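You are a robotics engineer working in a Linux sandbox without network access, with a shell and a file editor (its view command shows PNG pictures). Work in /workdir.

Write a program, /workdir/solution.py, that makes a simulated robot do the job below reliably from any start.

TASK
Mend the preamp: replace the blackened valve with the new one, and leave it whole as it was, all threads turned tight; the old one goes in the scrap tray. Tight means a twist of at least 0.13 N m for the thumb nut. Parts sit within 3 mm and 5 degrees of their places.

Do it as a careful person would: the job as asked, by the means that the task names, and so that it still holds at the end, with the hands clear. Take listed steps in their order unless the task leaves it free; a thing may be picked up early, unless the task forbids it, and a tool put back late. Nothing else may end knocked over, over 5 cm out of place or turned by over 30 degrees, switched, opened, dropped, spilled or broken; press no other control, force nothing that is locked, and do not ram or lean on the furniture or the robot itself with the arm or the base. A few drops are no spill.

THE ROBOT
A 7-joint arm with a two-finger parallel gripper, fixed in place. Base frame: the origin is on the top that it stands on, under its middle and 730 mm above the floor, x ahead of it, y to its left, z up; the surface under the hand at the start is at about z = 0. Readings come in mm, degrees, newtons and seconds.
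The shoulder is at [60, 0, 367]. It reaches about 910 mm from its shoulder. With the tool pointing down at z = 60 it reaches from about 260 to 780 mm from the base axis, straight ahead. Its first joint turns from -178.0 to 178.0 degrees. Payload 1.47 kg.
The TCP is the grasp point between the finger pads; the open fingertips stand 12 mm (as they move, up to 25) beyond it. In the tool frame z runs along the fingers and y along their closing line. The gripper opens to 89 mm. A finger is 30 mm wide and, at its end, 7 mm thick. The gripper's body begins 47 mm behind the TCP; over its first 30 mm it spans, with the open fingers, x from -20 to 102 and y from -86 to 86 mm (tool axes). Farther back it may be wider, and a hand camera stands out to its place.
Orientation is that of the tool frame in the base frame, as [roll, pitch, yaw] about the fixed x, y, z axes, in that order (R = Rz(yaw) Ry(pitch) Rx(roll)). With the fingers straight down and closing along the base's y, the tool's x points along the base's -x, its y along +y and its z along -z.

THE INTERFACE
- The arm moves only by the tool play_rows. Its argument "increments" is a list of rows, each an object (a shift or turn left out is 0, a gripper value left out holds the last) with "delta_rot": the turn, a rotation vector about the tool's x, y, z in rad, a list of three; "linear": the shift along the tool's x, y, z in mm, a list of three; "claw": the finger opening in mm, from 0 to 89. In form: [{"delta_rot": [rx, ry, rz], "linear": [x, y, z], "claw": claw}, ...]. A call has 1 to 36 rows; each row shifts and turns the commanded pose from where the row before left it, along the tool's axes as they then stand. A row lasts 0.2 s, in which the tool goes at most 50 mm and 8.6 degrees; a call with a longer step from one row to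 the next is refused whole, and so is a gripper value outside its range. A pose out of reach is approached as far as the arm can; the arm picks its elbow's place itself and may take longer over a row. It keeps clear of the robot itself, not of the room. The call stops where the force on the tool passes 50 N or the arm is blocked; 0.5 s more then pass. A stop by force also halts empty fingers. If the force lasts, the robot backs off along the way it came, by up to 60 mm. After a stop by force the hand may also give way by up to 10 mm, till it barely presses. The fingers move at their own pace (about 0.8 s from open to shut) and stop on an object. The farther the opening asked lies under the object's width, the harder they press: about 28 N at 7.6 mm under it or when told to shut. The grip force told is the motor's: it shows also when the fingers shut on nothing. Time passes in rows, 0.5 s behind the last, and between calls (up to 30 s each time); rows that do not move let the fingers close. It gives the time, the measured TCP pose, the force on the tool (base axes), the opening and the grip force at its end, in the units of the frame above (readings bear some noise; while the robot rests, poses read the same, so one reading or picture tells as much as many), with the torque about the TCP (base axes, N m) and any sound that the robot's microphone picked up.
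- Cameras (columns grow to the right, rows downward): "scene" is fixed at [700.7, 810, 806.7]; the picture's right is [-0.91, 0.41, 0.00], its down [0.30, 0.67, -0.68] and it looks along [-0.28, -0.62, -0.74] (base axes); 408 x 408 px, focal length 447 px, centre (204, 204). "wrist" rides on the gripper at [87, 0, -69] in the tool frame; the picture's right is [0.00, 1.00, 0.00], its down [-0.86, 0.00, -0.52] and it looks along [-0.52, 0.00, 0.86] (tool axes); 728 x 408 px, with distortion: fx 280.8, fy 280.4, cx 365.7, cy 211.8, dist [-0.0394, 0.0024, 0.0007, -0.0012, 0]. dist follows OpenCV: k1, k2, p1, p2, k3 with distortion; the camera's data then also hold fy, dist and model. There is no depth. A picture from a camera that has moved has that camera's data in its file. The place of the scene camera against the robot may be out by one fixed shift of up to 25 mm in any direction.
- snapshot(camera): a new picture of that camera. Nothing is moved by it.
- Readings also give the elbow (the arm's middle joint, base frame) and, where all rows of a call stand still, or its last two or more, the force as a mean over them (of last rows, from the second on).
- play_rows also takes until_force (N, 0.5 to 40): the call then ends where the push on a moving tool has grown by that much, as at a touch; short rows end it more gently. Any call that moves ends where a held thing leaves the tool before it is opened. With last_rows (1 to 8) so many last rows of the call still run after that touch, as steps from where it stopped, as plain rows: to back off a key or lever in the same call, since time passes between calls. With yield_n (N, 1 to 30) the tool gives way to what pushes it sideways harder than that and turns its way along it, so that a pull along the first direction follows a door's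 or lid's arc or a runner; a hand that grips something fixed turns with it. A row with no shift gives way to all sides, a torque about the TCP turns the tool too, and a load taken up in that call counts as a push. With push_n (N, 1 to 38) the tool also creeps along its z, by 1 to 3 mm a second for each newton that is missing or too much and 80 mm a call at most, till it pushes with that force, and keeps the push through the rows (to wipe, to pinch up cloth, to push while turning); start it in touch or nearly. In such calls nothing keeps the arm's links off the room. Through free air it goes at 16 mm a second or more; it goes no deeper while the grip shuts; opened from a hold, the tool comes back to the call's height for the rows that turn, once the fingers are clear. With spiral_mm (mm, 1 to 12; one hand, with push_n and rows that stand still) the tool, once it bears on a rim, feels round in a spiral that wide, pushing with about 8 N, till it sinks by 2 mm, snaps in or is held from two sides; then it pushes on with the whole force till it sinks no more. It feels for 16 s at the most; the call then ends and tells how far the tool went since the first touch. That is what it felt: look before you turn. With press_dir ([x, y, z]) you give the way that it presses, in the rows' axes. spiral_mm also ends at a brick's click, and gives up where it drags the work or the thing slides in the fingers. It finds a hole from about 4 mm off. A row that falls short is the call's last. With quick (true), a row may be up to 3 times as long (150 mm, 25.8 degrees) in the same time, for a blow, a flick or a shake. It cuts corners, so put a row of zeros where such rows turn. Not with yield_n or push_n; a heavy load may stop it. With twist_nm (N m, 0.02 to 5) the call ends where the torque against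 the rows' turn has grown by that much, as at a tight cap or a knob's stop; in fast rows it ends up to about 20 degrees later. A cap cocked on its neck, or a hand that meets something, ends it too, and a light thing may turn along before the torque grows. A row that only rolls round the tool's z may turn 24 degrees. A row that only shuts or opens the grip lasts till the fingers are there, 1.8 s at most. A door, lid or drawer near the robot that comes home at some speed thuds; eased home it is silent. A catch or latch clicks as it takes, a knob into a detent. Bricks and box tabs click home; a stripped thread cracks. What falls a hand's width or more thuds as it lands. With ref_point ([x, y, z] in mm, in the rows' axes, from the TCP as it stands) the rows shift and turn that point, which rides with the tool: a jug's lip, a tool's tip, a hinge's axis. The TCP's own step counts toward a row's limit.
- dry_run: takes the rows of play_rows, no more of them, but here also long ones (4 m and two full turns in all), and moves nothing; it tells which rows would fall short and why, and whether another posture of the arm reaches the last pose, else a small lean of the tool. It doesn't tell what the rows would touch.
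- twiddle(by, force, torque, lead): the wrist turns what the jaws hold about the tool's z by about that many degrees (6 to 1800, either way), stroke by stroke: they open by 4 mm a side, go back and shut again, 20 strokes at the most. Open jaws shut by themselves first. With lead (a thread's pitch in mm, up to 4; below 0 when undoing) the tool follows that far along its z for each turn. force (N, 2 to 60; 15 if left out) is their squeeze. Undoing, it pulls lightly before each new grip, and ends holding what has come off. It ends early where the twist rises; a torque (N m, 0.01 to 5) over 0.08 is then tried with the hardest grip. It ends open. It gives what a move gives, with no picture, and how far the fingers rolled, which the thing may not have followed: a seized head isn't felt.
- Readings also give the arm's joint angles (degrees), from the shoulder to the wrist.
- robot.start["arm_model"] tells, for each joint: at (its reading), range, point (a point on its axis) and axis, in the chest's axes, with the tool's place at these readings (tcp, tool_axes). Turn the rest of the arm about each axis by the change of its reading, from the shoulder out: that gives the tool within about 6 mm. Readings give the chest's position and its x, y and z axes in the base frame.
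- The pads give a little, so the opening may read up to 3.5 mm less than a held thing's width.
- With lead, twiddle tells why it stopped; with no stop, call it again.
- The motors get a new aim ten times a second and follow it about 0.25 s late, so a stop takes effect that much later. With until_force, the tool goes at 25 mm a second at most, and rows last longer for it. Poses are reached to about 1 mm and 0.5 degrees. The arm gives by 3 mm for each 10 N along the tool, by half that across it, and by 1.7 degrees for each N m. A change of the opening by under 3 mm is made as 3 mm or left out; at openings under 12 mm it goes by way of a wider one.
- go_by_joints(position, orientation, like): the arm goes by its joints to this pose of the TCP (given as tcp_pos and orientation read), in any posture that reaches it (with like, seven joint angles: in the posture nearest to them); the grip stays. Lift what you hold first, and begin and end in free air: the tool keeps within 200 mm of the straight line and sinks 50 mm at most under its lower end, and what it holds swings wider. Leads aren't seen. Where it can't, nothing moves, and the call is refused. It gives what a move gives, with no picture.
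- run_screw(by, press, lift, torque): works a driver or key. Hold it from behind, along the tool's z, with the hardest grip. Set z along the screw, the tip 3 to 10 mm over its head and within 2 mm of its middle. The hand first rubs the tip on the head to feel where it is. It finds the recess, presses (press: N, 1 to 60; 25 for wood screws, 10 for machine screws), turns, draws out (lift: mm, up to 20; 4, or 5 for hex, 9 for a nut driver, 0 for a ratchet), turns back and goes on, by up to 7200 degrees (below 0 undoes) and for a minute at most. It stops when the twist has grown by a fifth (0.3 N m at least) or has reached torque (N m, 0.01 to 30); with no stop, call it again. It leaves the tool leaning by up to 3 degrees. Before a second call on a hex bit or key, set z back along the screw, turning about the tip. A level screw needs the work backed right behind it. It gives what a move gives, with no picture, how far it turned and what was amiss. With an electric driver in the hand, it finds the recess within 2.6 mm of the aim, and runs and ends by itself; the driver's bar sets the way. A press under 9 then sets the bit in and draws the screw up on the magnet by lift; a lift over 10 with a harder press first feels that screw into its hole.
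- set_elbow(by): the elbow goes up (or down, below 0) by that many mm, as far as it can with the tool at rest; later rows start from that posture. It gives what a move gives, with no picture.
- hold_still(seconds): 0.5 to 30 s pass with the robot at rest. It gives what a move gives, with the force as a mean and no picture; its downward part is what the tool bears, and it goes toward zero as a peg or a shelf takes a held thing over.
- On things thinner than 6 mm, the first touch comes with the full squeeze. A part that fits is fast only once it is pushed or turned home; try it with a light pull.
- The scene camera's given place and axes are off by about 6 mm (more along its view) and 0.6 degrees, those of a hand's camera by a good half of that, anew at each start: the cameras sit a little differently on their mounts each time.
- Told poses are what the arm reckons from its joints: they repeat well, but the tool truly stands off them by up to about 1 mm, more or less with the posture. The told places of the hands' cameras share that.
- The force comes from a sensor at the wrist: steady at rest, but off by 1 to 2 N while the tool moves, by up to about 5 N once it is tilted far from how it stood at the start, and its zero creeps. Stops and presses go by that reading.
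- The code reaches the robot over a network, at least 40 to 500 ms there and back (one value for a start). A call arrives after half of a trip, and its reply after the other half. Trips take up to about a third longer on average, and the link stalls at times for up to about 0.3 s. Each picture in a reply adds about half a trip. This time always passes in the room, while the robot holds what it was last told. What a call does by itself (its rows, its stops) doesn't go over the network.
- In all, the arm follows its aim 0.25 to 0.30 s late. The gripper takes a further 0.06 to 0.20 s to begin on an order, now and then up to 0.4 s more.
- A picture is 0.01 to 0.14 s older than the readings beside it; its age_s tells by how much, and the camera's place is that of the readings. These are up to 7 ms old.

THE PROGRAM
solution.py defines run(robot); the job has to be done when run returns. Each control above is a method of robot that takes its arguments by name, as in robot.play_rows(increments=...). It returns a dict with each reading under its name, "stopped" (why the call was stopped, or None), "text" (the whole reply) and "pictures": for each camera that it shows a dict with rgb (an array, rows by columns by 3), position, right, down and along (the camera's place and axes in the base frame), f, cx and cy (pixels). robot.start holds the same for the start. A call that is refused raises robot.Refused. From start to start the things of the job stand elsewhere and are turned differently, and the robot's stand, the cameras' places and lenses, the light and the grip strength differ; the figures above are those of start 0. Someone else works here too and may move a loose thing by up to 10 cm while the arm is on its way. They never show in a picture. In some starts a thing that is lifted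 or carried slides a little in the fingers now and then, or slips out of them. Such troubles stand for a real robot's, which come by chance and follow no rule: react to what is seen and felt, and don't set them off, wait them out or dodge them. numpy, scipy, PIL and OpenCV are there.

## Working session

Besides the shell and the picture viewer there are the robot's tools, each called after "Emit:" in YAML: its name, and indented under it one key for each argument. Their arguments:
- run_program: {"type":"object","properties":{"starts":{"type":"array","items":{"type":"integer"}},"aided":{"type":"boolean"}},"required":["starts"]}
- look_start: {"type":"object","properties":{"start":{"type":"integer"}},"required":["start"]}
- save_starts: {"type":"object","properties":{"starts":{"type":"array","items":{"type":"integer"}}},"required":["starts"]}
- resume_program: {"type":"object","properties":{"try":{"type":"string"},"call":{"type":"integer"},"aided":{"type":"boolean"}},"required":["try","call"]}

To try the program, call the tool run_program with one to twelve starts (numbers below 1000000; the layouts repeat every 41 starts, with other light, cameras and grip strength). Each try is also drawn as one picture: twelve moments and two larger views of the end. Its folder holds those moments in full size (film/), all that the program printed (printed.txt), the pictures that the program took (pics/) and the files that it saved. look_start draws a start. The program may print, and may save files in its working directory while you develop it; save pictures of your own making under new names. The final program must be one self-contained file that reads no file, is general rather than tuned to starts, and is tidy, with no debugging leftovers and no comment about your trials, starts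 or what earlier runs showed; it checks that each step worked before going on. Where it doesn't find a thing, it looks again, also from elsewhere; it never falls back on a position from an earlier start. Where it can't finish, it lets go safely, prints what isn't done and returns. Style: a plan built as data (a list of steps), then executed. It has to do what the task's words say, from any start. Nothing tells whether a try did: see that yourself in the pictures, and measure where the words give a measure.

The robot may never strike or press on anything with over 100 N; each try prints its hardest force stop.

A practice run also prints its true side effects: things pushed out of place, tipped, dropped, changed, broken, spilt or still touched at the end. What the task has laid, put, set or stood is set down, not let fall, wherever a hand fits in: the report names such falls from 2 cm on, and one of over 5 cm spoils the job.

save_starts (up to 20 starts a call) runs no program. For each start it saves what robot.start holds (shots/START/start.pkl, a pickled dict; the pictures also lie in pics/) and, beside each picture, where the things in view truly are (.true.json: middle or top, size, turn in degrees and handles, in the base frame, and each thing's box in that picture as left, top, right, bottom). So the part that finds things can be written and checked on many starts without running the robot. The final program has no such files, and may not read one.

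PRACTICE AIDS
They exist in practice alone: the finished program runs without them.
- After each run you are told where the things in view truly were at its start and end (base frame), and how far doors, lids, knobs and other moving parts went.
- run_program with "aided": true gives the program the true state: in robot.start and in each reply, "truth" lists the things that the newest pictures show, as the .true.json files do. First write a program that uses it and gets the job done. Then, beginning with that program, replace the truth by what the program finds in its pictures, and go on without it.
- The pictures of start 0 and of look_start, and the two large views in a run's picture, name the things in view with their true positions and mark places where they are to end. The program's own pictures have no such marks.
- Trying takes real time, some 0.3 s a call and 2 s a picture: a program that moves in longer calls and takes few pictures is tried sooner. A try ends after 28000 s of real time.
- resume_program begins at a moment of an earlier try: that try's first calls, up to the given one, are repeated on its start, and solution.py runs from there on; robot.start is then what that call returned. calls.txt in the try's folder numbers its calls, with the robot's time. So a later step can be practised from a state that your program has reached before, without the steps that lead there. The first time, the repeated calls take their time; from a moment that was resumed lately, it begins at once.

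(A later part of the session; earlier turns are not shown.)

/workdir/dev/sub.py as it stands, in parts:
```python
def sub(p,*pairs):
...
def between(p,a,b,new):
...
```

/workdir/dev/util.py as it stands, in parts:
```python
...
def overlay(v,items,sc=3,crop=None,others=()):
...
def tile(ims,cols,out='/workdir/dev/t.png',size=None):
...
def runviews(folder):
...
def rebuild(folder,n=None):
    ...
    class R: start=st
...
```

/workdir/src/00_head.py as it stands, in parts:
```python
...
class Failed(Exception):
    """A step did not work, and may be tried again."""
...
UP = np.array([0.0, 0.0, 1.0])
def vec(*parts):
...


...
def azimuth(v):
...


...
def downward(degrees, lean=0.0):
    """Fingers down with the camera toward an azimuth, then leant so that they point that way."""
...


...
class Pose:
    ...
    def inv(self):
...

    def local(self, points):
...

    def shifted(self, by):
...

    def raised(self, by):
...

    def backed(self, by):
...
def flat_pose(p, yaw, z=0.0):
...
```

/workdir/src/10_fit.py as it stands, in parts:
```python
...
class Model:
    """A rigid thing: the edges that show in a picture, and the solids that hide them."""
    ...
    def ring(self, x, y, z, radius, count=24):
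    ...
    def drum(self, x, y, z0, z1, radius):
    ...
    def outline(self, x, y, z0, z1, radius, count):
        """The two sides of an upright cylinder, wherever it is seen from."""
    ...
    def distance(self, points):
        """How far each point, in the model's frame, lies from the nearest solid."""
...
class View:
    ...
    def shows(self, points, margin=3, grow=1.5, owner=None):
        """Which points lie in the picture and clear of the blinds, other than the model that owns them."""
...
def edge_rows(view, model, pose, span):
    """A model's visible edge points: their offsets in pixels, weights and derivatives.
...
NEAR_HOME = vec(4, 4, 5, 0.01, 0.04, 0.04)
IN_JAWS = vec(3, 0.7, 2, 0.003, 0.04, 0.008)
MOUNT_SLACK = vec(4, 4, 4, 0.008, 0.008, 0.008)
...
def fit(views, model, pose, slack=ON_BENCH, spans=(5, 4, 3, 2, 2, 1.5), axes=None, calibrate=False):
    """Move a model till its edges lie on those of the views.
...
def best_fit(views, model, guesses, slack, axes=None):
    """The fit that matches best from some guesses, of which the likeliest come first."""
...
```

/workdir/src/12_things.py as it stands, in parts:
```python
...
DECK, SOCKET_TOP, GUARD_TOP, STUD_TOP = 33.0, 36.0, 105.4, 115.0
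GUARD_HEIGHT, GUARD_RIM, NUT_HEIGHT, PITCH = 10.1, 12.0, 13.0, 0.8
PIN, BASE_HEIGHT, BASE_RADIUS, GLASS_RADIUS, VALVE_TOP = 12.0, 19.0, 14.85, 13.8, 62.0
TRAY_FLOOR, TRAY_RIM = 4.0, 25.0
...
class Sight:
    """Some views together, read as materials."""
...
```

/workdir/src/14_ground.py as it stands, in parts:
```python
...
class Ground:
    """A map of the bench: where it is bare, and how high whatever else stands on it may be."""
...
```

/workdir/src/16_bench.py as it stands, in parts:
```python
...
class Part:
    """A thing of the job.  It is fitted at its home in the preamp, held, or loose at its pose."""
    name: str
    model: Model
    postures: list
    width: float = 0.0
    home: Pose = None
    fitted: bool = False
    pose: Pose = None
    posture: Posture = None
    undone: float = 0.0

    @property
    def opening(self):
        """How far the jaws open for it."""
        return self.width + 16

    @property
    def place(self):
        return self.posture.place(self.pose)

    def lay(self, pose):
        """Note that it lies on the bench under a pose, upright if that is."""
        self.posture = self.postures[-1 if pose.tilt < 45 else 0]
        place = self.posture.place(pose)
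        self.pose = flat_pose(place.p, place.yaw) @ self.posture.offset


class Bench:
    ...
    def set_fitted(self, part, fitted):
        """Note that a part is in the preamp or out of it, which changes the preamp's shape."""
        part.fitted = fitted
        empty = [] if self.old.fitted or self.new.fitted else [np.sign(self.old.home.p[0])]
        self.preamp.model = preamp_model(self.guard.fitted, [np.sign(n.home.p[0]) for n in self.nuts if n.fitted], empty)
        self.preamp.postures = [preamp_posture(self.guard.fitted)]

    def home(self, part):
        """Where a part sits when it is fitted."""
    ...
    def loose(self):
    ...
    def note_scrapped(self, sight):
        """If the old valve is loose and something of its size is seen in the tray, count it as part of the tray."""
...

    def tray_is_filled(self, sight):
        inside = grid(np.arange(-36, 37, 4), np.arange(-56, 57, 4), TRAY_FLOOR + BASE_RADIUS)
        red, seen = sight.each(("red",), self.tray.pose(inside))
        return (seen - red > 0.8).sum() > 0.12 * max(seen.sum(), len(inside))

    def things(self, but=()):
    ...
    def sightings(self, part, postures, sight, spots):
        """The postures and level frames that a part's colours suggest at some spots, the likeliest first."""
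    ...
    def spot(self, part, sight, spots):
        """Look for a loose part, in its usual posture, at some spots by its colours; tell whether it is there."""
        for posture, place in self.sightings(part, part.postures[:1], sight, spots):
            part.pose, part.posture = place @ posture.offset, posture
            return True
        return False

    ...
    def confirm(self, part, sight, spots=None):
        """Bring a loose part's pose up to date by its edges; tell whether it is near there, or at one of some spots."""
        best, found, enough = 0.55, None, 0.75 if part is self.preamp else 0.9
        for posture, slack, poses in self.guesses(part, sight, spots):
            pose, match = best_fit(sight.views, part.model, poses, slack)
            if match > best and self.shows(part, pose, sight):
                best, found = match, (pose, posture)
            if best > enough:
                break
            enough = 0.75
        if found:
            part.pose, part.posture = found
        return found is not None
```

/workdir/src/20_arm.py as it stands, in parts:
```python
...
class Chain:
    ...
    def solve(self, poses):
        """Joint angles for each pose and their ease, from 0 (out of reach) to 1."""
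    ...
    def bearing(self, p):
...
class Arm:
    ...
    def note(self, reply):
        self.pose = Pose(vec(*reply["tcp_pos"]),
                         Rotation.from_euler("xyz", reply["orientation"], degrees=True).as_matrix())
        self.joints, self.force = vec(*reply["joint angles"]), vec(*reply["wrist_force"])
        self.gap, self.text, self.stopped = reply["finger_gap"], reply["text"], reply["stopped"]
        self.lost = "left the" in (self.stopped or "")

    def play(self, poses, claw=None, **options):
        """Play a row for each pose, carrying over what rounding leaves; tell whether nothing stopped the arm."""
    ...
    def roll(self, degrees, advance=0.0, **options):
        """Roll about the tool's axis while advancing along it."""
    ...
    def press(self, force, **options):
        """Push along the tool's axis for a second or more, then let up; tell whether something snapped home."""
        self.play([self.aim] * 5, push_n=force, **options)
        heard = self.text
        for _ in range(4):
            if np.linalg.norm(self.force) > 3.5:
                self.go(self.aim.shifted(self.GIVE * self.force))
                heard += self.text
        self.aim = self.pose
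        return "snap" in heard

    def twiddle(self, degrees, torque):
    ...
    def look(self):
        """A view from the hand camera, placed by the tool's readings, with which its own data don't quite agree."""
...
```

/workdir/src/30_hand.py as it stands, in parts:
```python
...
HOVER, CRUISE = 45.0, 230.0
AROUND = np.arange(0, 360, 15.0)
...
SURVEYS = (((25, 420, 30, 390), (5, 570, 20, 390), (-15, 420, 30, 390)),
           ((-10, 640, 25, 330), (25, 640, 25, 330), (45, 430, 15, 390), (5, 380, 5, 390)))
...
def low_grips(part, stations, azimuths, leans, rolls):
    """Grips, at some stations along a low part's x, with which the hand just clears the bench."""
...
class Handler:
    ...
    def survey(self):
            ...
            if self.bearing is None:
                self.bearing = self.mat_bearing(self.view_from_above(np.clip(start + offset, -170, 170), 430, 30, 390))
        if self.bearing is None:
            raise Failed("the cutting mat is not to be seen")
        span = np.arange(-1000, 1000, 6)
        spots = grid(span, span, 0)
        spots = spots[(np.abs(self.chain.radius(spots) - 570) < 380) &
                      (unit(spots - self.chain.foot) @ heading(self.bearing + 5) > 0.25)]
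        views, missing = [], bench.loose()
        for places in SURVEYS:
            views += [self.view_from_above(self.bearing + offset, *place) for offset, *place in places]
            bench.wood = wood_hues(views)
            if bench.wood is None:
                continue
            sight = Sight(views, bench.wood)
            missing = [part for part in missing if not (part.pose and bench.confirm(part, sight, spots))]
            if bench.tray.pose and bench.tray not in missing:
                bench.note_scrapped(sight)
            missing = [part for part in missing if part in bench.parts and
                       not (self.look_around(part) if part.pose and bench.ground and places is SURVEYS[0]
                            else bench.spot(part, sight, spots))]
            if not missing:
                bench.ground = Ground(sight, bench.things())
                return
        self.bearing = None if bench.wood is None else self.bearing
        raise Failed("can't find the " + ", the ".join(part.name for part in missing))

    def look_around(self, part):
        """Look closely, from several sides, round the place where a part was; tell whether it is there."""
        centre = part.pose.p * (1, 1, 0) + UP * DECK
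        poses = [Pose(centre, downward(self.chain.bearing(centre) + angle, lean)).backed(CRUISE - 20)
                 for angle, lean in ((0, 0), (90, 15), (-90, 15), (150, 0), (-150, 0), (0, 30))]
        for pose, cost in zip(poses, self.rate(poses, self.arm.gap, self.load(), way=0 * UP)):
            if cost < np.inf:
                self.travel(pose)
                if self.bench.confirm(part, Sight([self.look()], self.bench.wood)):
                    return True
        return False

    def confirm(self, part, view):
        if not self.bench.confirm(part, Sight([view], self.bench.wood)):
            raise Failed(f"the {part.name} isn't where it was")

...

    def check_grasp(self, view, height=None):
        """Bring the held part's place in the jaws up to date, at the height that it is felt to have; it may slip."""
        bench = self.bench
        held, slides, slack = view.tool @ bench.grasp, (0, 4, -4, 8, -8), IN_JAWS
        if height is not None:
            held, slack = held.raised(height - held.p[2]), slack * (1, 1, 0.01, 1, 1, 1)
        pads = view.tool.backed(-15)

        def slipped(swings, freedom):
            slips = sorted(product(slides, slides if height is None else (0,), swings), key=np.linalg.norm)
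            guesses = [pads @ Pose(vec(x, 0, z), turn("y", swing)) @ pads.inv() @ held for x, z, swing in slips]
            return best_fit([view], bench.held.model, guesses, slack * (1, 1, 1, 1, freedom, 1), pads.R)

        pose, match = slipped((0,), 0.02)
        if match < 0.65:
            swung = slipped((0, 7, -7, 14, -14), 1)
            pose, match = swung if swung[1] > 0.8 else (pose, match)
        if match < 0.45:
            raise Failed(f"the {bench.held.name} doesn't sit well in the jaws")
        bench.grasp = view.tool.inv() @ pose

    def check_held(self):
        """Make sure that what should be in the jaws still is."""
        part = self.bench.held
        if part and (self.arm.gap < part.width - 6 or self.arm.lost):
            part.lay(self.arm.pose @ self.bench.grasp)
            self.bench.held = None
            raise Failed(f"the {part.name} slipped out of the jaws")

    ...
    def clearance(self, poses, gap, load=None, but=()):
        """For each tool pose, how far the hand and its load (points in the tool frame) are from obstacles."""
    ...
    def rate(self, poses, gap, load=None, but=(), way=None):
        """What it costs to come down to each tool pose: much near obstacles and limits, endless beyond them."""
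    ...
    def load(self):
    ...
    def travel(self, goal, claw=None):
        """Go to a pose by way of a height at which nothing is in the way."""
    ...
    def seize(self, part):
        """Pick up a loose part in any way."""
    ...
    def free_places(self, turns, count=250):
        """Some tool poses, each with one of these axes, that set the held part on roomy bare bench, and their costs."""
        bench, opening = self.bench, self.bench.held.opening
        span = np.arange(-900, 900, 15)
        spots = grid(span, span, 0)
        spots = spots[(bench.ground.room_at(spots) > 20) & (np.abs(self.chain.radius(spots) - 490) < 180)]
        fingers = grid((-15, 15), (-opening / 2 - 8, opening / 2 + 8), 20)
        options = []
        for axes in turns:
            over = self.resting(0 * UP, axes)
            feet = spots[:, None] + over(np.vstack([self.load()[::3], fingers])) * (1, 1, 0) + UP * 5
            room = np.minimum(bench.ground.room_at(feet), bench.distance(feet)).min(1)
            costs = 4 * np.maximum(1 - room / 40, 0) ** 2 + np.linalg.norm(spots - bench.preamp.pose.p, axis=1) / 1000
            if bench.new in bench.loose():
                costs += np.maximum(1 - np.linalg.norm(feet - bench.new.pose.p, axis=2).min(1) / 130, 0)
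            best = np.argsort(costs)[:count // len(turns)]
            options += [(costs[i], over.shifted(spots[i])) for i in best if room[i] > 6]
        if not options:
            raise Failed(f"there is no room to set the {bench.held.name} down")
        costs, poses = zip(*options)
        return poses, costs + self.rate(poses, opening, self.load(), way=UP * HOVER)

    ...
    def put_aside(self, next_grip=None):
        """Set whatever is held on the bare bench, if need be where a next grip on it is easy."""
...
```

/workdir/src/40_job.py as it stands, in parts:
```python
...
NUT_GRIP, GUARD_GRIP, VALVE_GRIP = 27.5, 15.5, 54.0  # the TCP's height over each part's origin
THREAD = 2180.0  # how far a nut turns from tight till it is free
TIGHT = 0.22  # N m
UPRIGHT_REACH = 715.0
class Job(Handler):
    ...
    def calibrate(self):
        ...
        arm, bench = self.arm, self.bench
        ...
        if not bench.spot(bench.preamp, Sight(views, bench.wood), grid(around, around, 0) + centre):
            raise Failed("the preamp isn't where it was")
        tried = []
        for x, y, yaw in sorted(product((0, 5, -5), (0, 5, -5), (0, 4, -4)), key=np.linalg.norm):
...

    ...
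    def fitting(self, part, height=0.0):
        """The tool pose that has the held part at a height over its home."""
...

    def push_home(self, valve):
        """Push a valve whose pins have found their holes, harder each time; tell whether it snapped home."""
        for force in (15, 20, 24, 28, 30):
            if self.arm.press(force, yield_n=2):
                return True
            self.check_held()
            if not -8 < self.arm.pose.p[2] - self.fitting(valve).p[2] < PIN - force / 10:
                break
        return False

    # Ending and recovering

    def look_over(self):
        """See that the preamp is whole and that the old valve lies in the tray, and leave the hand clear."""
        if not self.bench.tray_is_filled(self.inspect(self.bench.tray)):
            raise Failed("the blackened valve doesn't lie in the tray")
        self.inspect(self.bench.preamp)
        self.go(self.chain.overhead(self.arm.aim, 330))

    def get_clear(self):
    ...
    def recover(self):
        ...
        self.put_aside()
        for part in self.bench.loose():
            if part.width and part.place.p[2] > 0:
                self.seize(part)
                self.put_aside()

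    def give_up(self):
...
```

```bash
cd /workdir/dev && cat > q9.py <<'E'
from util import *
from multiprocessing import Pool
def job(f):
    out=[]
    try: V=runviews(f)
    except Exception as e: return []
    for n,v in V.items():
        if v.held is None or 'black' in v.r['held'] or v.tool.p[2]>178 : continue
        held=v.tool@v.grasp; slack=IN_JAWS*(1,1,1,1,.02,1)
        p0,m0=fit([v],v.held,held,slack,axes=v.tool.R)
        al=[fit([v],v.held,held.shifted(v.tool.R@vec(x,0,z)),slack,axes=v.tool.R) for x in (0,4,-4,8,-8) for z in (0,4,-4,8,-8)] if m0<0.85 else []
        al=[(m,(v.tool.R.T@(p.p-p0.p))) for p,m in al if np.linalg.norm(p.p-p0.p)>2]
        b=max(al,key=lambda e:e[0]) if al else (0,None)
        out.append((f[-11:],n,v.r['held'],m0,(v.tool.R.T@(p0.p-held.p)).round(1),b))
    return out
with Pool(8) as P: R=sum(P.map(job,sorted(glob.glob('/workdir/runs/03[4589]_*'))),[])
for k in ('nut','guard','valve'):
    m=np.array([r[3] for r in R if k in r[2]]); print(k,len(m),np.percentile(m,[1,5,25,50]).round(2))
for r in R:
    if r[5][0]>r[3]+0.03: print(*r[:3],round(r[3],2),r[4],round(r[5][0],2),r[5][1].round(1))
E
nproc; time python q9.py
```

```text
2
nut 147 [0.8  0.88 0.92 0.97]
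guard 66 [0.5  0.69 0.84 0.95]
valve 188 [0.32 0.5  0.72 0.83]
/034_start0 201 new valve 0.76 [ 0.1  0.2 -0.2] 0.94 [-9.1  0.2  4.4]
/034_start0 219 new valve 0.33 [-1.2 -0.3 -0.8] 0.92 [-6.8  1.1  4.4]
/034_start0 253 new valve 0.57 [0.7 0.1 0.3] 0.95 [-1.3 -0.1  3.8]
/034_start2 219 new valve 0.72 [ 0.9 -0.3 -0.1] 0.78 [-0.8  0.   2.2]
/034_start2 257 new valve 0.57 [-0.3 -0.   0.4] 0.68 [-3.1  0.4  6.4]
/034_start2 274 new valve 0.66 [ 0.2 -0.  -0.9] 0.73 [-0.1  0.4 -5.6]
/034_start2 344 new valve 0.79 [-0.7  0.1  0.8] 0.88 [ 2.2 -0.7 -3.5]
/034_start2 377 new valve 0.75 [-0.1 -0.  -0.1] 0.81 [ 1.6 -0.1 -2.9]
/034_start2 381 new valve 0.72 [-0.1 -0.1  0. ] 0.76 [-1.5  0.3  3. ]
/034_start2 388 new valve 0.5 [-2.6  0.2  1.4] 0.72 [-1.6  0.2  1.6]
/034_start3 227 new valve 0.54 [-0.2  0.1  0.5] 0.96 [3.  0.1 0.9]
/034_start3 265 new valve 0.67 [ 1.1  0.1 -1.5] 0.83 [-0.   0.   4.3]
/035_start0 215 new valve 0.74 [ 0.7  0.2 -1.2] 0.9 [-8.3 -0.   3.8]
/035_start0 279 new valve 0.74 [-0.5  0.   0.6] 0.82 [-1.7  0.1  3.1]
/035_start2 217 new valve 0.53 [-0.5  0.4 -0.3] 0.57 [ 2.3  0.1 -1.7]
/035_start2 291 new valve 0.75 [-0.2  0.2  0.4] 0.79 [-1.  -0.   2.1]
/035_start3 366 new valve 0.76 [ 0.4  0.3 -0.5] 0.83 [-1.6 -0.3  3. ]
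/035_start5 311 guard 0.57 [ 0.  -0.   2.3] 0.71 [0.3 0.1 2.8]
038_start10 240 new valve 0.51 [ 0.6  1.2 -0.1] 0.83 [-5.2 -0.6  1.2]
038_start10 328 new valve 0.47 [ 1.2  0.9 -1.5] 0.75 [-2.7 -0.2  7.2]
038_start10 345 new valve 0.6 [-1.5 -0.3 -0.2] 0.79 [ 3.5 -0.1 -6.5]
038_start12 247 new valve 0.45 [ 0.3  1.  -2.1] 0.87 [1.7 0.3 4.4]
038_start13 269 new valve 0.66 [-0.7  0.4  1.1] 0.86 [ 0.7 -0.1  3.1]
038_start13 278 new valve 0.63 [-1.1 -0.   1.6] 0.73 [ 2.8  0.4 -3.5]
038_start13 283 new valve 0.62 [-0.  -0.2 -0.1] 0.67 [-3.5  0.5  6. ]
038_start13 288 new valve 0.62 [-0.5  0.2  0.7] 0.66 [-2.7  0.3  4.9]
038_start13 294 new valve 0.48 [-0.4  0.2  0.6] 0.72 [-3.6  0.   3.9]
038_start13 299 new valve 0.58 [-0.3  0.1  0.5] 0.76 [-3.4  0.1  5.7]
038_start13 321 new valve 0.54 [ 1.4 -0.6  0.2] 0.66 [-0.6  0.  -6.1]
038_start17 215 new valve 0.55 [-2.6  0.1  2.4] 0.74 [ 5.1  0.1 -1.4]
038_start17 238 new valve 0.6 [ 1.7  0.3 -0.8] 0.84 [-1.1 -0.2  2.7]
038_start17 280 new valve 0.65 [ 2.1  0.3 -4.1] 0.81 [ 0.4 -0.1  4.9]
038_start18 218 new valve 0.24 [-0.2 -0.2  0.3] 0.31 [ 8.7  0.6 -1.6]
/038_start4 217 new valve 0.2 [ 0.2 -0.  -0.9] 0.47 [ 4.1  0.1 -3.7]
/038_start4 303 new valve 0.41 [-0.2  0.2 -0. ] 0.76 [-7.6  0.1  7.7]
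/038_start4 320 new valve 0.71 [ 2.4  0.1 -3.9] 0.75 [-6.3 -0.6 10.3]
/038_start4 337 new valve 0.72 [ 2.7 -0.2 -3.1] 0.82 [ 4.7  0.8 -7. ]
/038_start6 240 new valve 0.64 [0.4 0.2 0.2] 0.9 [-1.5 -0.   3.6]
/038_start9 162 guard 0.38 [-0.2  0.1  0.9] 0.96 [ 0.3 -0.3  2.7]
039_start11 260 new valve 0.51 [-0.2  1.9 -1.6] 0.71 [3.2 0.1 3.5]
039_start11 266 new valve 0.77 [ 0.7  0.  -0.9] 0.82 [-1.3 -0.2  2.9]
039_start15 185 guard 0.59 [-0.  -0.2 -0.4] 0.62 [-4.9  0.   0.4]
039_start15 285 new valve 0.43 [ 1.4 -1.2 -1.4] 0.56 [-3.9 -0.2  1.6]
039_start15 303 new valve 0.8 [ 0.7  0.  -0.1] 0.91 [-1.   0.   2.1]
039_start15 335 new valve 0.5 [-0.3  0.  -0.5] 0.88 [0.9 0.  2.1]
039_start15 495 new valve 0.71 [ 4.2 -0.3 -3.1] 0.81 [0.2 0.4 4.2]
039_start15 513 new valve 0.52 [ 4.6  0.1 -4.9] 0.86 [-2.1  0.4  3.4]
039_start15 517 new valve 0.72 [ 1.7 -0.2 -2.2] 0.82 [ 2.4 -0.2 -3.7]
039_start15 550 new valve 0.69 [ 0.7 -0.3 -0. ] 0.83 [-1.2  0.4 -3.7]
039_start15 565 new valve 0.67 [ 1.8 -0.5 -2.8] 0.71 [-4.8  0.7  8.7]
039_start15 571 new valve 0.69 [ 2.  -0.5 -3.2] 0.72 [ 0.8  0.  -2.4]
/039_start2 139 right thumb nut 0.84 [-1.6  0.2  0.9] 0.87 [-1.5  0.1  1.7]
real	0m29.704s
user	0m49.891s
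sys	0m6.031s
```

```bash
cd /workdir/dev && sed -n '/^class Model/,/^def hand_model/p' ../src/10_fit.py | head -110; cat > q10.py <<'E'
from util import *
fam={'r0':lambda:Model().ring(0,0,0,BASE_RADIUS,40),'r19':lambda:Model().ring(0,0,19,BASE_RADIUS,24),'cap':lambda:Model().ring(0,0,46,12,36),
 'ob':lambda:Model().outline(0,0,0,19,BASE_RADIUS,10),'og':lambda:Model().outline(0,0,23,46,GLASS_RADIUS,6)}
acc={k:[] for k in fam}; ims=[]
for f in sorted(glob.glob('/workdir/runs/03[589]_*')):
    try: V=runviews(f)
    except Exception: continue
    vs=[v for v in V.values() if v.r['held']=='new valve' and 100<v.tool.p[2]<109 and v.tool.tilt>178 and np.linalg.norm((v.tool.p-v.parts['preamp'].p)[:2])<40][:1]
    for v in vs:
        held=v.tool@v.grasp; held=held.raised(v.parts['preamp'].p[2]+48-held.p[2])
        p,m=fit([v],v.held,held,IN_JAWS*(1,1,.01,1,.02,1),axes=v.tool.R); s=f'{f[-11:]} {m:.2f}'
        for k,b in fam.items():
            M=b().drum(0,0,-PIN,0,9.5).drum(0,0,0,19,BASE_RADIUS).drum(0,0,19,56,12); v.blinds[-1]=(M,v.blinds[-1][1])
            o,w,_=edge_rows(v,M,p,2.5); s+=f' | {k} n{len(o)} {np.median(o):+.1f} ok{np.mean((abs(o)<1)&(w>.1)):.1f} w{np.median(w):.1f}' if len(o) else ''
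        print(s); ims.append(overlay(v,[],sc=4,crop=(325,185,415,300)))
tile(ims[:12],6)
E
python q10.py
```

```text
class Model:
    """A rigid thing: the edges that show in a picture, and the solids that hide them."""

    def __init__(self):
        self.points, self.tangents = np.zeros((0, 3)), np.zeros((0, 3))
        self.sides, self.boxes, self.drums = [], [], []

    def line(self, a, b, pitch=4.0):
        a, b = vec(*a), vec(*b)
        count = max(int(np.linalg.norm(b - a) / pitch), 1)
        along = (np.arange(count)[:, None] + 1) / (count + 1)
        self.points = np.vstack([self.points, a + along * (b - a)])
        self.tangents = np.vstack([self.tangents, np.tile(unit(b - a), (count, 1))])
        return self

    def loop(self, corners, pitch=4.0):
        for a, b in zip(corners, corners[1:] + corners[:1]):
            self.line(a, b, pitch)
        return self

    def oblong(self, x0, x1, y0, y1, z, pitch=4.0):
        return self.loop([(x0, y0, z), (x1, y0, z), (x1, y1, z), (x0, y1, z)], pitch)

    def ring(self, x, y, z, radius, count=24):
        angle = (np.arange(count) + 0.5) * 2 * np.pi / count
        cos, sin, zero = np.cos(angle), np.sin(angle), np.zeros(count)
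        self.points = np.vstack([self.points, np.c_[cos, sin, zero] * radius + (x, y, z)])
        self.tangents = np.vstack([self.tangents, np.c_[-sin, cos, zero]])
        return self

    def box(self, x0, x1, y0, y1, z0, z1):
        self.boxes.append((vec(x0, y0, z0), vec(x1, y1, z1)))
        return self

    def drum(self, x, y, z0, z1, radius):
        self.drums.append((x, y, z0, z1, radius))
        return self

    def outline(self, x, y, z0, z1, radius, count):
        """The two sides of an upright cylinder, wherever it is seen from."""
        self.sides.append((x, y, z0, z1, radius, count))
        return self

    def add(self, other, shift):
        """Take in another model, shifted."""
        x, y, z = shift
        self.points = np.vstack([self.points, other.points + shift])
        self.tangents = np.vstack([self.tangents, other.tangents])
        self.boxes += [(low + shift, high + shift) for low, high in other.boxes]
        for mine, theirs in ((self.drums, other.drums), (self.sides, other.sides)):
            mine += [(a + x, b + y, z0 + z, z1 + z, *rest) for a, b, z0, z1, *rest in theirs]
        return self

    def edges(self, eye):
        """The edge points and their tangents as seen from a place in the model's frame."""
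        points, tangents = [self.points], [self.tangents]
        for x, y, z0, z1, radius, count in self.sides:
            to_eye = eye[:2] - (x, y)
            distance = np.linalg.norm(to_eye)
            if distance < 1.5 * radius:
                continue
            heights = np.linspace(z0, z1, count + 2)[1:-1]
            for sign in (-1, 1):
                angle = np.arctan2(to_eye[1], to_eye[0]) + sign * np.arccos(radius / distance)
                foot = vec(x + radius * np.cos(angle), y + radius * np.sin(angle), 0)
                points.append(foot + heights[:, None] * UP)
                tangents.append(np.tile(UP, (count, 1)))
        return np.vstack(points), np.vstack(tangents)

    def hides(self, eye, points, grow=-0.3):
        """Which of the points lie behind the model's solids, all in the model's frame."""
        ray = points - eye
        ray[np.abs(ray) < 1e-9] = 1e-9
        end = 1 - 0.5 / np.linalg.norm(ray, axis=1)
        hidden = np.zeros(len(points), bool)
        for low, high in self.boxes:
            a, b = (low - grow - eye) / ray, (high + grow - eye) / ray
            enter, leave = np.minimum(a, b).max(1), np.maximum(a, b).min(1)
            hidden |= np.maximum(enter, 0) < np.minimum(leave, end)
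        flat = (ray[:, :2] ** 2).sum(1)
        for x, y, z0, z1, radius in self.drums:
            off = eye[:2] - (x, y)
            middle = -(ray[:, :2] @ off) / flat
            half = np.sqrt(np.maximum(middle ** 2 - (off @ off - (radius + grow) ** 2) / flat, 0))
            a, b = (z0 - grow - eye[2]) / ray[:, 2], (z1 + grow - eye[2]) / ray[:, 2]
            enter = np.maximum(middle - half, np.minimum(a, b))
            leave = np.minimum(middle + half, np.maximum(a, b))
            hidden |= np.maximum(enter, 0) < np.minimum(leave, end)
        return hidden

    def distance(self, points):
        """How far each point, in the model's frame, lies from the nearest solid."""
        gaps = [np.linalg.norm(np.maximum(np.maximum(low - points, points - high), 0), axis=-1)
                for low, high in self.boxes]
        for x, y, z0, z1, radius in self.drums:
            across = np.hypot(points[..., 0] - x, points[..., 1] - y) - radius
            along = np.maximum(z0 - points[..., 2], points[..., 2] - z1)
            gaps.append(np.hypot(np.maximum(across, 0), np.maximum(along, 0)))
        return np.min(gaps, 0)

    def skin(self, pitch):
        """Points over the solids, to feel for obstacles with."""
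        def spread(low, high):
            return np.linspace(low, high, int(np.ceil((high - low) / pitch)) + 1)

        points = []
        for low, high in self.boxes:
            lattice = np.array(list(product(*map(spread, low, high))))
            points.append(lattice[((lattice == low) | (lattice == high)).any(1)])
        for x, y, z0, z1, radius in self.drums:
/035_start0 0.78 | r0 n21 +0.2 ok0.8 w1.0 | r19 n9 -0.4 ok0.7 w0.9 | cap n19 -0.2 ok0.8 w1.0 | ob n11 +0.3 ok0.8 w1.0
/035_start2 0.59 | r0 n20 -0.5 ok0.6 w1.0 | r19 n9 +0.5 ok0.1 w1.0 | cap n19 +0.0 ok0.8 w1.0 | ob n11 -0.4 ok0.7 w1.0
/035_start3 0.71 | r0 n21 -0.2 ok0.5 w1.0 | r19 n9 +0.0 ok0.7 w0.7 | cap n17 +0.0 ok0.8 w1.0 | ob n13 +0.3 ok0.9 w1.0
/035_start5 0.74 | r0 n21 +0.2 ok0.7 w1.0 | r19 n9 -0.5 ok0.4 w1.0 | cap n20 +0.2 ok0.8 w1.0 | ob n12 +0.6 ok0.7 w1.0
/035_start7 0.77 | r0 n20 +0.2 ok0.8 w1.0 | r19 n10 -0.7 ok0.9 w0.9 | cap n19 -0.1 ok0.8 w1.0 | ob n11 -0.3 ok0.7 w1.0
/035_start8 0.98 | r0 n21 -0.3 ok1.0 w1.0 | r19 n9 -0.3 ok1.0 w1.0 | cap n20 +0.7 ok0.9 w1.0 | ob n9 +0.1 ok1.0 w1.0
038_start10 0.80 | r0 n20 +0.0 ok0.7 w1.0 | r19 n9 -0.6 ok0.7 w0.7 | cap n19 +0.1 ok0.8 w1.0 | ob n13 +0.2 ok0.8 w1.0
038_start12 0.84 | r0 n21 +0.1 ok0.7 w1.0 | r19 n10 -0.3 ok0.9 w0.9 | cap n19 +0.1 ok0.9 w1.0 | ob n13 +0.0 ok0.7 w1.0
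038_start13 0.59 | r0 n21 -0.1 ok0.4 w0.9 | r19 n11 +0.4 ok0.7 w1.0 | cap n17 +0.1 ok0.8 w0.9 | ob n16 -0.3 ok0.5 w1.0
038_start14 0.95 | r0 n21 -0.5 ok0.9 w1.0 | r19 n10 -0.0 ok1.0 w1.0 | cap n19 +0.4 ok0.9 w1.0 | ob n9 +0.1 ok1.0 w1.0
038_start17 0.75 | r0 n21 -0.6 ok0.6 w1.0 | r19 n10 +0.8 ok0.4 w1.0 | cap n19 +0.2 ok0.9 w1.0 | ob n13 -0.1 ok0.8 w1.0
038_start18 0.88 | r0 n21 -0.5 ok0.9 w1.0 | r19 n9 +0.1 ok0.7 w1.0 | cap n20 +0.5 ok0.9 w1.0 | ob n10 +0.1 ok1.0 w1.0
/038_start4 0.78 | r0 n21 -0.2 ok0.7 w1.0 | r19 n10 -0.7 ok0.7 w1.0 | cap n19 +0.2 ok0.8 w0.9 | ob n10 -0.0 ok0.8 w1.0
/038_start6 0.84 | r0 n21 +0.0 ok0.7 w1.0 | r19 n9 -0.6 ok0.9 w0.7 | cap n19 +0.0 ok0.9 w1.0 | ob n12 +0.4 ok0.8 w1.0
/038_start9 0.82 | r0 n21 -0.4 ok0.8 w1.0 | r19 n9 +0.4 ok0.8 w1.0 | cap n19 +0.3 ok0.9 w1.0 | ob n8 -0.2 ok0.9 w1.0
039_start11 0.85 | r0 n21 -0.4 ok0.9 w1.0 | r19 n9 +0.0 ok0.8 w1.0 | cap n19 +0.3 ok0.8 w1.0 | ob n10 +0.0 ok1.0 w1.0
039_start15 0.82 | r0 n21 -0.4 ok0.8 w1.0 | r19 n10 -0.3 ok0.6 w1.0 | cap n19 +0.6 ok0.8 w1.0 | ob n12 +0.0 ok1.0 w1.0
```

View /workdir/dev/t.png

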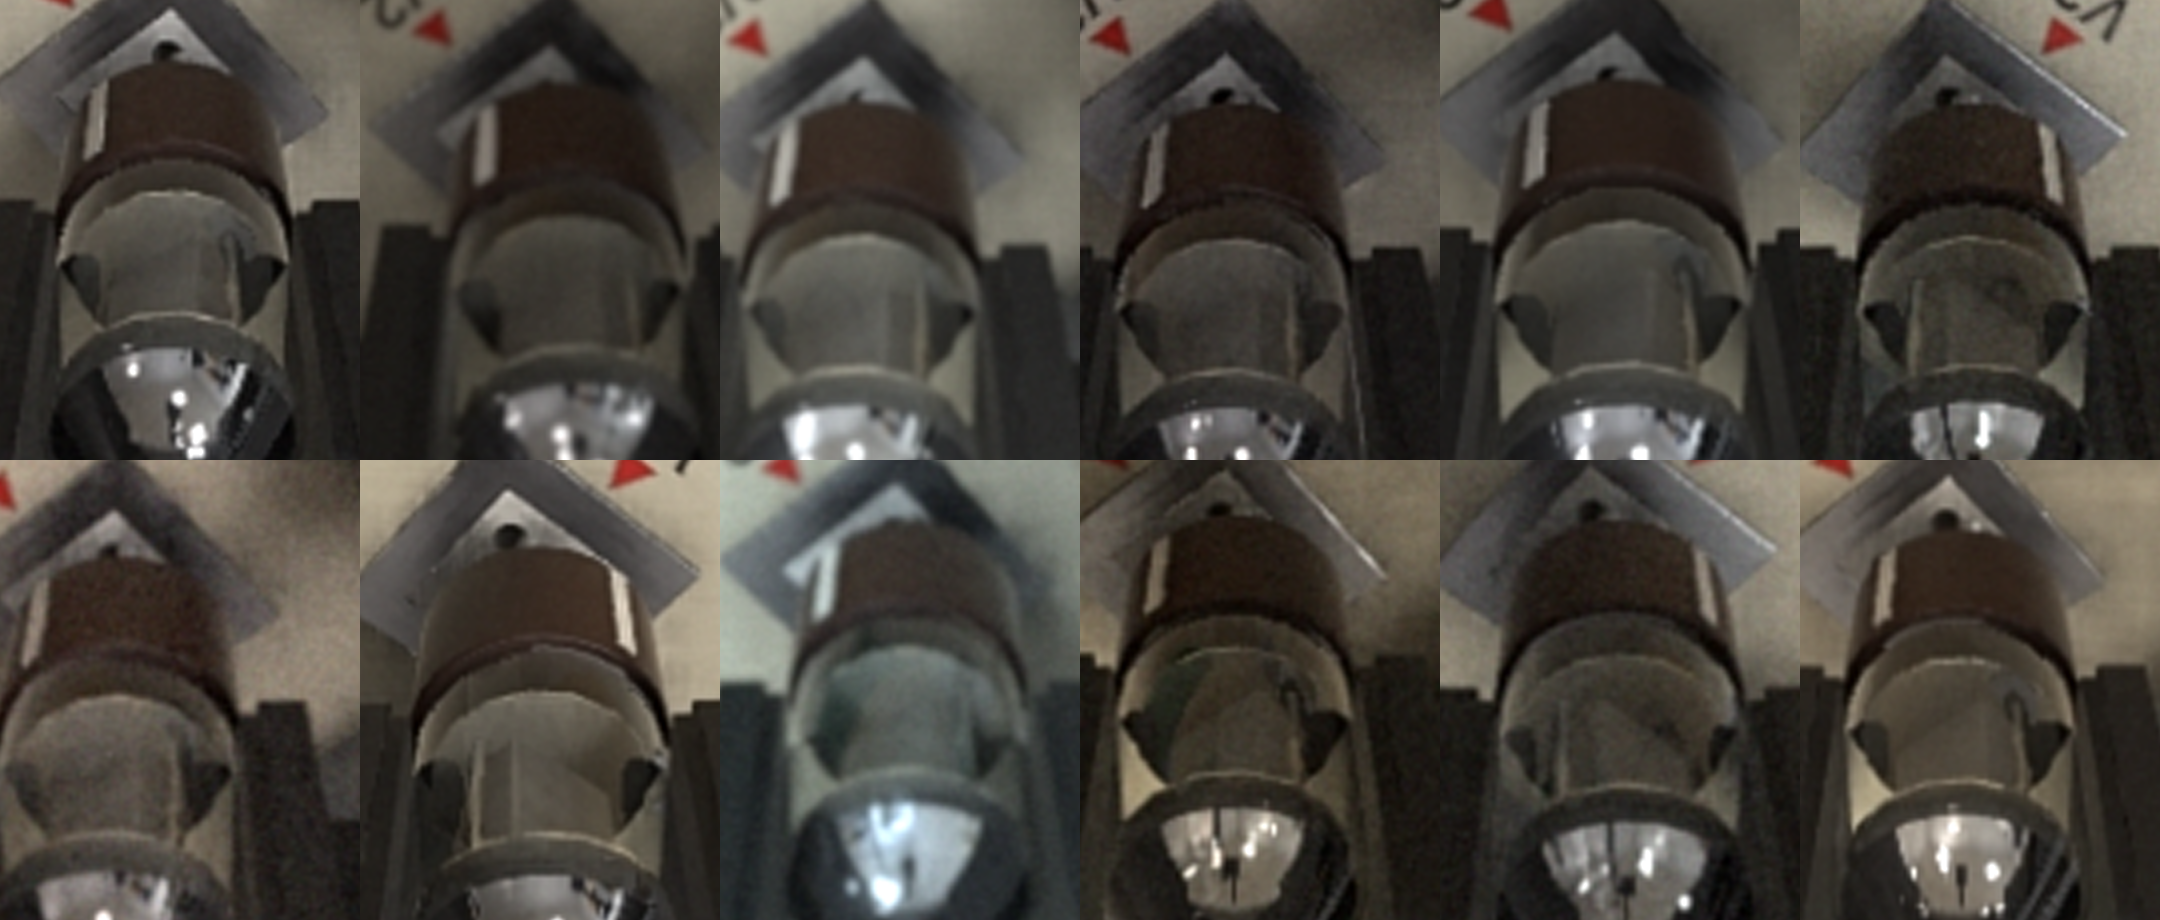

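```bash
cd /workdir && cat > dev/e40.py <<'E'
import sys; sys.path.insert(0,'dev')
from sub import *
between('src/30_hand.py','    def check_grasp(self, view, height=None):','    def check_held(self):','''    def check_grasp(self, view, height=None):
        """Bring the held part's place in the jaws up to date, at the height that it is felt to have; it may slide."""
        bench, axes = self.bench, view.tool.R
        held, slides, slack = view.tool @ bench.grasp, (0, 4, -4, 8, -8), IN_JAWS
        if height is not None:
            held, slack = held.raised(height - held.p[2]), slack * (1, 1, 0.01, 1, 1, 1)
        pose, match = fit([view], bench.held.model, held, slack, axes=axes)
        if match < 0.85:
            shifts = sorted(product(slides, (0,), slides if height is None else (0,)), key=np.linalg.norm)[1:]
            slid = best_fit([view], bench.held.model, [held.shifted(axes @ shift) for shift in shifts], slack, axes)
            pose, match = slid if slid[1] > match + 0.1 else (pose, match)
        if match < 0.45:
            raise Failed(f"the {bench.held.name} doesn't sit well in the jaws")
        bench.grasp = view.tool.inv() @ pose

''')
sub('src/10_fit.py','IN_JAWS = vec(3, 0.7, 2, 0.003, 0.04, 0.008)','IN_JAWS = vec(3, 0.7, 2, 0.003, 0.001, 0.008)')
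sub('src/20_arm.py','''        self.joints, self.force = vec(*reply["joint angles"]), vec(*reply["wrist_force"])
''','''        self.joints, self.force, self.moment = (vec(*reply[key]) for key in ("joint angles", "wrist_force", "moment"))
''','''        """Push along the tool's axis for a second or more, then let up; tell whether something snapped home."""
        self.play([self.aim] * 5, push_n=force, **options)
        heard = self.text
''','''        """Push down for a second or more, then let up; return whether something snapped home, and the twist felt."""
        idle = self.moment[2]
        self.play([self.aim] * 5, push_n=force, **options)
        heard, twist = self.text, self.moment[2] - idle
''','''        return "snap" in heard
''','''        return "snap" in heard, twist
''')
between('src/40_job.py','    def push_home(self, valve):','    # Ending and recovering','''    def push_home(self, valve):
        """Push a valve whose pins are at their holes, turning it as they twist it; tell whether it snapped home."""
        arm, bench, force = self.arm, self.bench, 14
        for _ in range(9):
            snapped, twist = arm.press(force, yield_n=2)
            if snapped:
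                return True
            self.check_held()
            sunk = PIN + self.fitting(valve).p[2] - arm.pose.p[2]
            if force >= 30 or not (force - 10) / 8 < sunk < PIN + 8:
                break
            if abs(twist) > (0.07 if sunk < 5 else 0.15):
                spin = np.sign(twist) * (1.5 if sunk < 5 else 0.8)
                bench.grasp = bench.grasp @ flat_pose(0 * UP, -spin)
                arm.roll(-spin)
            force = min(force + (5 if sunk > 5 or abs(twist) <= 0.07 else 0), 30)
        return False

''')
# lost parts
sub('src/16_bench.py','''    undone: float = 0.0
''','''    undone: float = 0.0
    missed: bool = True
''','''        if found:
            part.pose, part.posture = found
        return found is not None
''','''        if found:
            part.pose, part.posture, part.missed = *found, False
        return found is not None
''','''            part.pose, part.posture = place @ posture.offset, posture
            return True
''','''            part.pose, part.posture, part.missed = place @ posture.offset, posture, False
            return True
''','if match > best and self.shows(part, pose, sight):','if match > best and (slack is NEAR_HOME or self.shows(part, pose, sight)):',
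'''        part.fitted = fitted
''','''        part.fitted, part.missed = fitted, False
''')
sub('src/30_hand.py','''        views, missing = [], bench.loose()
''','''        views, unseen = [], bench.loose()
''','''            missing = [part for part in missing if not (part.pose and bench.confirm(part, sight, spots))]
            if bench.tray.pose and bench.tray not in missing:
                bench.note_scrapped(sight)
            missing = [part for part in missing if part in bench.parts and
                       not (self.look_around(part) if part.pose and bench.ground and places is SURVEYS[0]
                            else bench.spot(part, sight, spots))]
            if not missing:
                bench.ground = Ground(sight, bench.things())
                return
        self.bearing = None if bench.wood is None else self.bearing
        raise Failed("can't find the " + ", the ".join(part.name for part in missing))

    def look_around(self, part):
        """Look closely, from several sides, round the place where a part was; tell whether it is there."""
        centre = part.pose.p * (1, 1, 0) + UP * DECK
        poses = [Pose(centre, downward(self.chain.bearing(centre) + angle, lean)).backed(CRUISE - 20)
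                 for angle, lean in ((0, 0), (90, 15), (-90, 15), (150, 0), (-150, 0), (0, 30))]
        for pose, cost in zip(poses, self.rate(poses, self.arm.gap, self.load(), way=0 * UP)):
            if cost < np.inf:
                self.travel(pose)
                if self.bench.confirm(part, Sight([self.look()], self.bench.wood)):
                    return True
        return False

    def confirm(self, part, view):
        if not self.bench.confirm(part, Sight([view], self.bench.wood)):
''','''            unseen = [part for part in unseen if not (part.pose and bench.confirm(part, sight, spots))]
            if bench.tray not in unseen:
                bench.note_scrapped(sight)
            if all([self.hunt(part, sight, spots) for part in bench.loose() if part.missed]):
                bench.ground = Ground(sight, bench.things())
                return
        self.bearing = None if bench.wood is None else self.bearing
        raise Failed("can't find the " + ", the ".join(part.name for part in bench.loose() if part.missed))

    def hunt(self, part, sight, spots):
        """Find a missing part by its colours; one that may have fallen, by close looks at its likely places."""
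        bench, last = self.bench, (part.pose, part.posture)
        if not (part.width and bench.ground):
            return bench.spot(part, sight, spots)
        likely = [(place @ posture.offset, posture)
                  for posture, place in bench.sightings(part, part.postures, sight, spots)[:3]]
        for (part.pose, part.posture), sides in zip([last, *likely], (5, 2, 2, 2)):
            if self.look_around(part, sides):
                return True
        part.pose, part.posture = last
        return False

    def look_around(self, part, sides):
        """Look closely, from some sides, round the place where a part is thought to be; tell whether it is there."""
        centre = part.pose.p * (1, 1, 0) + UP * DECK
        poses = [Pose(centre, downward(self.chain.bearing(centre) + angle, lean)).backed(CRUISE - 20)
                 for angle, lean in ((0, 0), (90, 15), (-90, 15), (150, 0), (-150, 0), (0, 30), (180, 30))]
        for index in np.flatnonzero(self.rate(poses, self.arm.gap, self.load(), way=0 * UP) < np.inf)[:sides]:
            self.travel(poses[index])
            if self.bench.confirm(part, Sight([self.look()], self.bench.wood)):
                return True
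        return False

    def confirm(self, part, view):
        if not self.bench.confirm(part, Sight([view], self.bench.wood)):
            part.missed = True
''','''            part.lay(self.arm.pose @ self.bench.grasp)
            self.bench.held = None
''','''            part.lay(self.arm.pose @ self.bench.grasp)
            part.missed, self.bench.held = True, None
''','''            costs = 4 * np.maximum(1 - room / 40, 0) ** 2 + np.linalg.norm(spots - bench.preamp.pose.p, axis=1) / 1000
''','''            costs = 4 * np.maximum(1 - room / 40, 0) ** 2 + carrying
''','''        options = []
        for axes in turns:
''','''        ways = np.linspace(self.arm.aim.p * (1, 1, 0), spots, 24)
        risky = np.maximum(bench.distance(ways + UP * 5) < 12, 0.12).mean(0)
        carrying, options = risky * np.linalg.norm(ways[-1] - ways[0], axis=1) / 120, []
        for axes in turns:
''')
sub('src/40_job.py','''            raise Failed("the preamp isn't where it was")
        tried''','''            bench.preamp.missed = True
            raise Failed("the preamp isn't where it was")
        tried''','''        for part in self.bench.loose():
            if part.width and part.place.p[2] > 0:
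                self.seize(part)
                self.put_aside()
''','''        for part in self.bench.loose():
            if part.width and part.place.p[2] > 0 and not self.bench.note_fallen_home(part):
                self.seize(part)
                self.put_aside()
''')
sub('src/16_bench.py','''    def tray_is_filled(self, sight):
''','''    def note_fallen_home(self, part):
        """Count a nut or the guard as fitted if it has fallen onto its studs; tell whether it has."""
        if part in (self.guard, *self.nuts):
            *aside, height = part.pose.p - self.home(part).p
            if np.linalg.norm(aside) < 3.5 and -4 < height < (3 if part is self.guard else 8):
                part.undone = np.clip(height * 360 / PITCH, 0, THREAD)
                self.set_fitted(part, True)
        return part.fitted

    def tray_is_filled(self, sight):
''')
sub('src/40_job.py','''THREAD = 2180.0  # how far a nut turns from tight till it is free
''','')
sub('src/12_things.py','''PIN, BASE_HEIGHT,''','''THREAD = 2180.0  # how far a nut turns from tight till it is free
PIN, BASE_HEIGHT,''')
E
python dev/e40.py && cd dev && cat > q11.py <<'E'
from util import *
for f,name in (('039_start14',None),('039_start11',None),('039_start1',None)):
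    print(f); print(open(f'/workdir/runs/{f}/printed.txt').read()[:420])
E
python q11.py; cd ..; for s in 14 11 1; do W=150 dev/ctx 039 $s 'out of reach' 12 0 1 | grep seen; done
```

```text
039_start14
DROP ('left thumb nut', 'put_aside') 42
Trying to take off the left thumb nut: the left thumb nut slipped out of the jaws.
Trying to take off the left thumb nut: the left thumb nut lies out of reach.
Trying to take off the left thumb nut: the left thumb nut lies out of reach.
Trying to take off the left thumb nut: the left thumb nut lies out of reach.
Not done: take off the left thumb nut; take off the right thumb nu
039_start11
DROP ('blackened valve', 'inspect') 0
Trying to lay the blackened valve in the scrap tray: the blackened valve slipped out of the jaws.
DROP ('new valve', 'line_up') 41
Trying to fit the new valve: the new valve slipped out of the jaws.
DROP ('left thumb nut', 'line_up') 59
Trying to screw on the left thumb nut: the left thumb nut slipped out of the jaws.
Trying to screw on the left thumb nut: the left thumb nut lies
039_start1
DROP ('left thumb nut', 'put_aside') 52
Trying to take off the left thumb nut: the left thumb nut slipped out of the jaws.
DROP ('blackened valve', 'inspect') 28
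Trying to lay the blackened valve in the scrap tray: the blackened valve slipped out of the jaws.
Trying to lay the blackened valve in the scrap tray: the blackened valve lies out of reach.
Trying to lay the blackened valve in the scrap tray: the blackened v
 seen preamp True [532.54 276.64 -0.4 ] -56.18 err [-0.5 -0.3] true z 58.0 yaw -56.0 tilt 0
 seen scrap tray True [565.92 34.81 -0. ] -136.43 err [-0.1 -1.2] true z 4.0 yaw -135.0 tilt None
 seen left thumb nut True [470.45 307. 32.83] -171.10 err [-0.6 -0. ] true z 41.0 yaw -149.0 tilt 0
 seen new valve True [686.16 411.14 14.95] 4.15 err [1.1 0.6] true z 15.0 yaw 77.0 tilt 92
 seen preamp True [483.11 338.29 -0.94] -135.58 err [0.7 0.4] true z 58.0 yaw -136.0 tilt 0
 seen scrap tray True [589.22 101.59 -0. ] -91.07 err [ 3.2 -2.4] true z 4.0 yaw -91.0 tilt None
 seen left thumb nut True [521.31 338.1 32.54] -135.60 err [0.3 0.1] true z 42.0 yaw -136.0 tilt 173
 seen right thumb nut True [345.67 268.57 -0.04] -165.10 err [ 0.7 -0.4] true z 7.0 yaw 114.0 tilt 0
 seen blackened valve True [ 83.19 812. 14.99] 168.49 err [-406.8 536.9] true z 61.0 yaw -146.0 tilt 0
 seen new valve True [589.69 87.44 15.07] -138.65 err [-0.9 0.7] true z 15.0 yaw -62.0 tilt 92
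```

```bash
cd /workdir/dev && cat > q11.py <<'E'
from util import *
for f in ('039_start14','039_start11'):
    J=rebuild(f); b=J.bench; p=b.nuts[0]; print(f,b.preamp.pose.local(p.pose.p),p.place.p)
    G=low_grips(p,(0,),AROUND,(0,18,-18,35,-35,50,62),(0,)); P=[p.place@g for _,g in G]
    c=J.rate(P,p.opening,but=[p]); cl=J.clearance(P,p.opening,but=[p]); e=J.chain.solve(P)[1]; ch=J.clearance([q.backed(45) for q in P],p.opening,but=[p])
    for i in np.argsort(-cl)[:6]: print(round(180-P[i].tilt),round(azimuth(P[i].R[:,0])-b.preamp.pose.yaw),cl[i].round(1),ch[i].round(1),e[i].round(2),c[i].round(2),P[i].p[2].round(1))
E
python q11.py; sed -n '/^def hand_model/,/^def find_edges/p' ../src/10_fit.py | head -50
```

```text
039_start14 [-59.37 -34.54  33.46] [470.99 306.87  32.87]
50 65 3.4 16.3 0.43 2.67 62.9
62 65 3.3 19.5 0.08 inf 60.3
62 50 3.3 17.6 0.33 3.05 60.3
62 35 3.3 12.2 0.59 2.45 60.3
62 80 3.2 19.5 0.0 inf 60.3
50 80 2.5 23.0 0.11 4.68 62.9
def hand_model(gap):
    """The fingers and the gripper's body as they stand in the hand camera's way, in the tool frame."""
    tip, half = finger_tip(gap), gap / 2
    model = Model().box(-38, 38, -55, 55, -160, -68)
    for inner, outer, width, z0, z1 in ((0, 7, 15, tip - 20, tip), (0, 15, 15, tip - 46, tip - 19),
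                                        (4, 38, 18, tip - 72, tip - 46), (10, 70, 18, -100, tip - 62)):
        model.box(-width, width, half + inner, half + outer, z0, z1)
        model.box(-width, width, -half - outer, -half - inner, z0, z1)
    return model


def hand_bulk(gap):
    """The room that the fingers take up, and that of the gripper with its camera and the wrist."""
    tip, half = finger_tip(gap), gap / 2
    fingers = Model()
    body = (Model().box(-38, 38, -62, 62, -160, -68).box(78, 132, -20, 20, -110, -62)
            .box(38, 110, -20, 20, -160, -100).box(-60, -33, -25, 25, -135, -98).drum(0, 0, -320, -160, 60)
            .box(-22, 22, -half - 52, half + 52, -85, tip - 46))
    for side in (-1, 1):
        fingers.box(-15, 15, *sorted(side * (half + vec(0, 7))), tip - 20, tip)
        fingers.box(-15, 15, *sorted(side * (half + vec(0, 15))), tip - 46, tip - 19)
    return fingers, body


def hand_skin(gap):
    fingers, body = hand_bulk(gap)
    return np.vstack([fingers.skin(15), body.skin(32)])


# ------------------------------------------------------------------ pictures

class View:
    """A picture, with its camera's place and its blinds: the models and poses of what is in its way."""

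    def __init__(self, picture, mount=None):
        self.rgb = np.asarray(picture["rgb"], np.float32)
        self.told = Pose(np.array(picture["position"], float),
                         np.column_stack([picture[k] for k in ("right", "down", "along")]))
        self.focal = vec(picture["f"], picture.get("fy", picture["f"]))
        self.centre = vec(picture["cx"], picture["cy"])
        self.dist = np.array(picture.get("dist", np.zeros(5)), float)
        self.mount = np.zeros(6) if mount is None else mount
        self.tool, self.blinds = None, []
        self.tone = np.sqrt(cv2.GaussianBlur(self.rgb, (0, 0), 0.6) + 10)

    @property
    def camera(self):
        return self.told.nudged(self.mount)

    def pixels(self, seen):Traceback (most recent call last):
  File "/workdir/dev/q11.py", line 3, in <module>
    J=rebuild(f); b=J.bench; p=b.nuts[0]; print(f,b.preamp.pose.local(p.pose.p),p.place.p)
  File "/workdir/dev/util.py", line 92, in rebuild
    nxt=[k for k in ns if k>S[-1]]; setparts(V[nxt[0]] if nxt else v)
                                    ~~~~~~~~^^^^^^^^^^^^^^^^^^^^^^^^^
  File "/workdir/dev/util.py", line 87, in setparts
    fitted,pose=v.r['parts'][p.name]; p.fitted=fitted; p.pose=pose and Pose(*pose)
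                ~~~~~~~~~~~~^^^^^^^^
KeyError: 'blackened valve'
```

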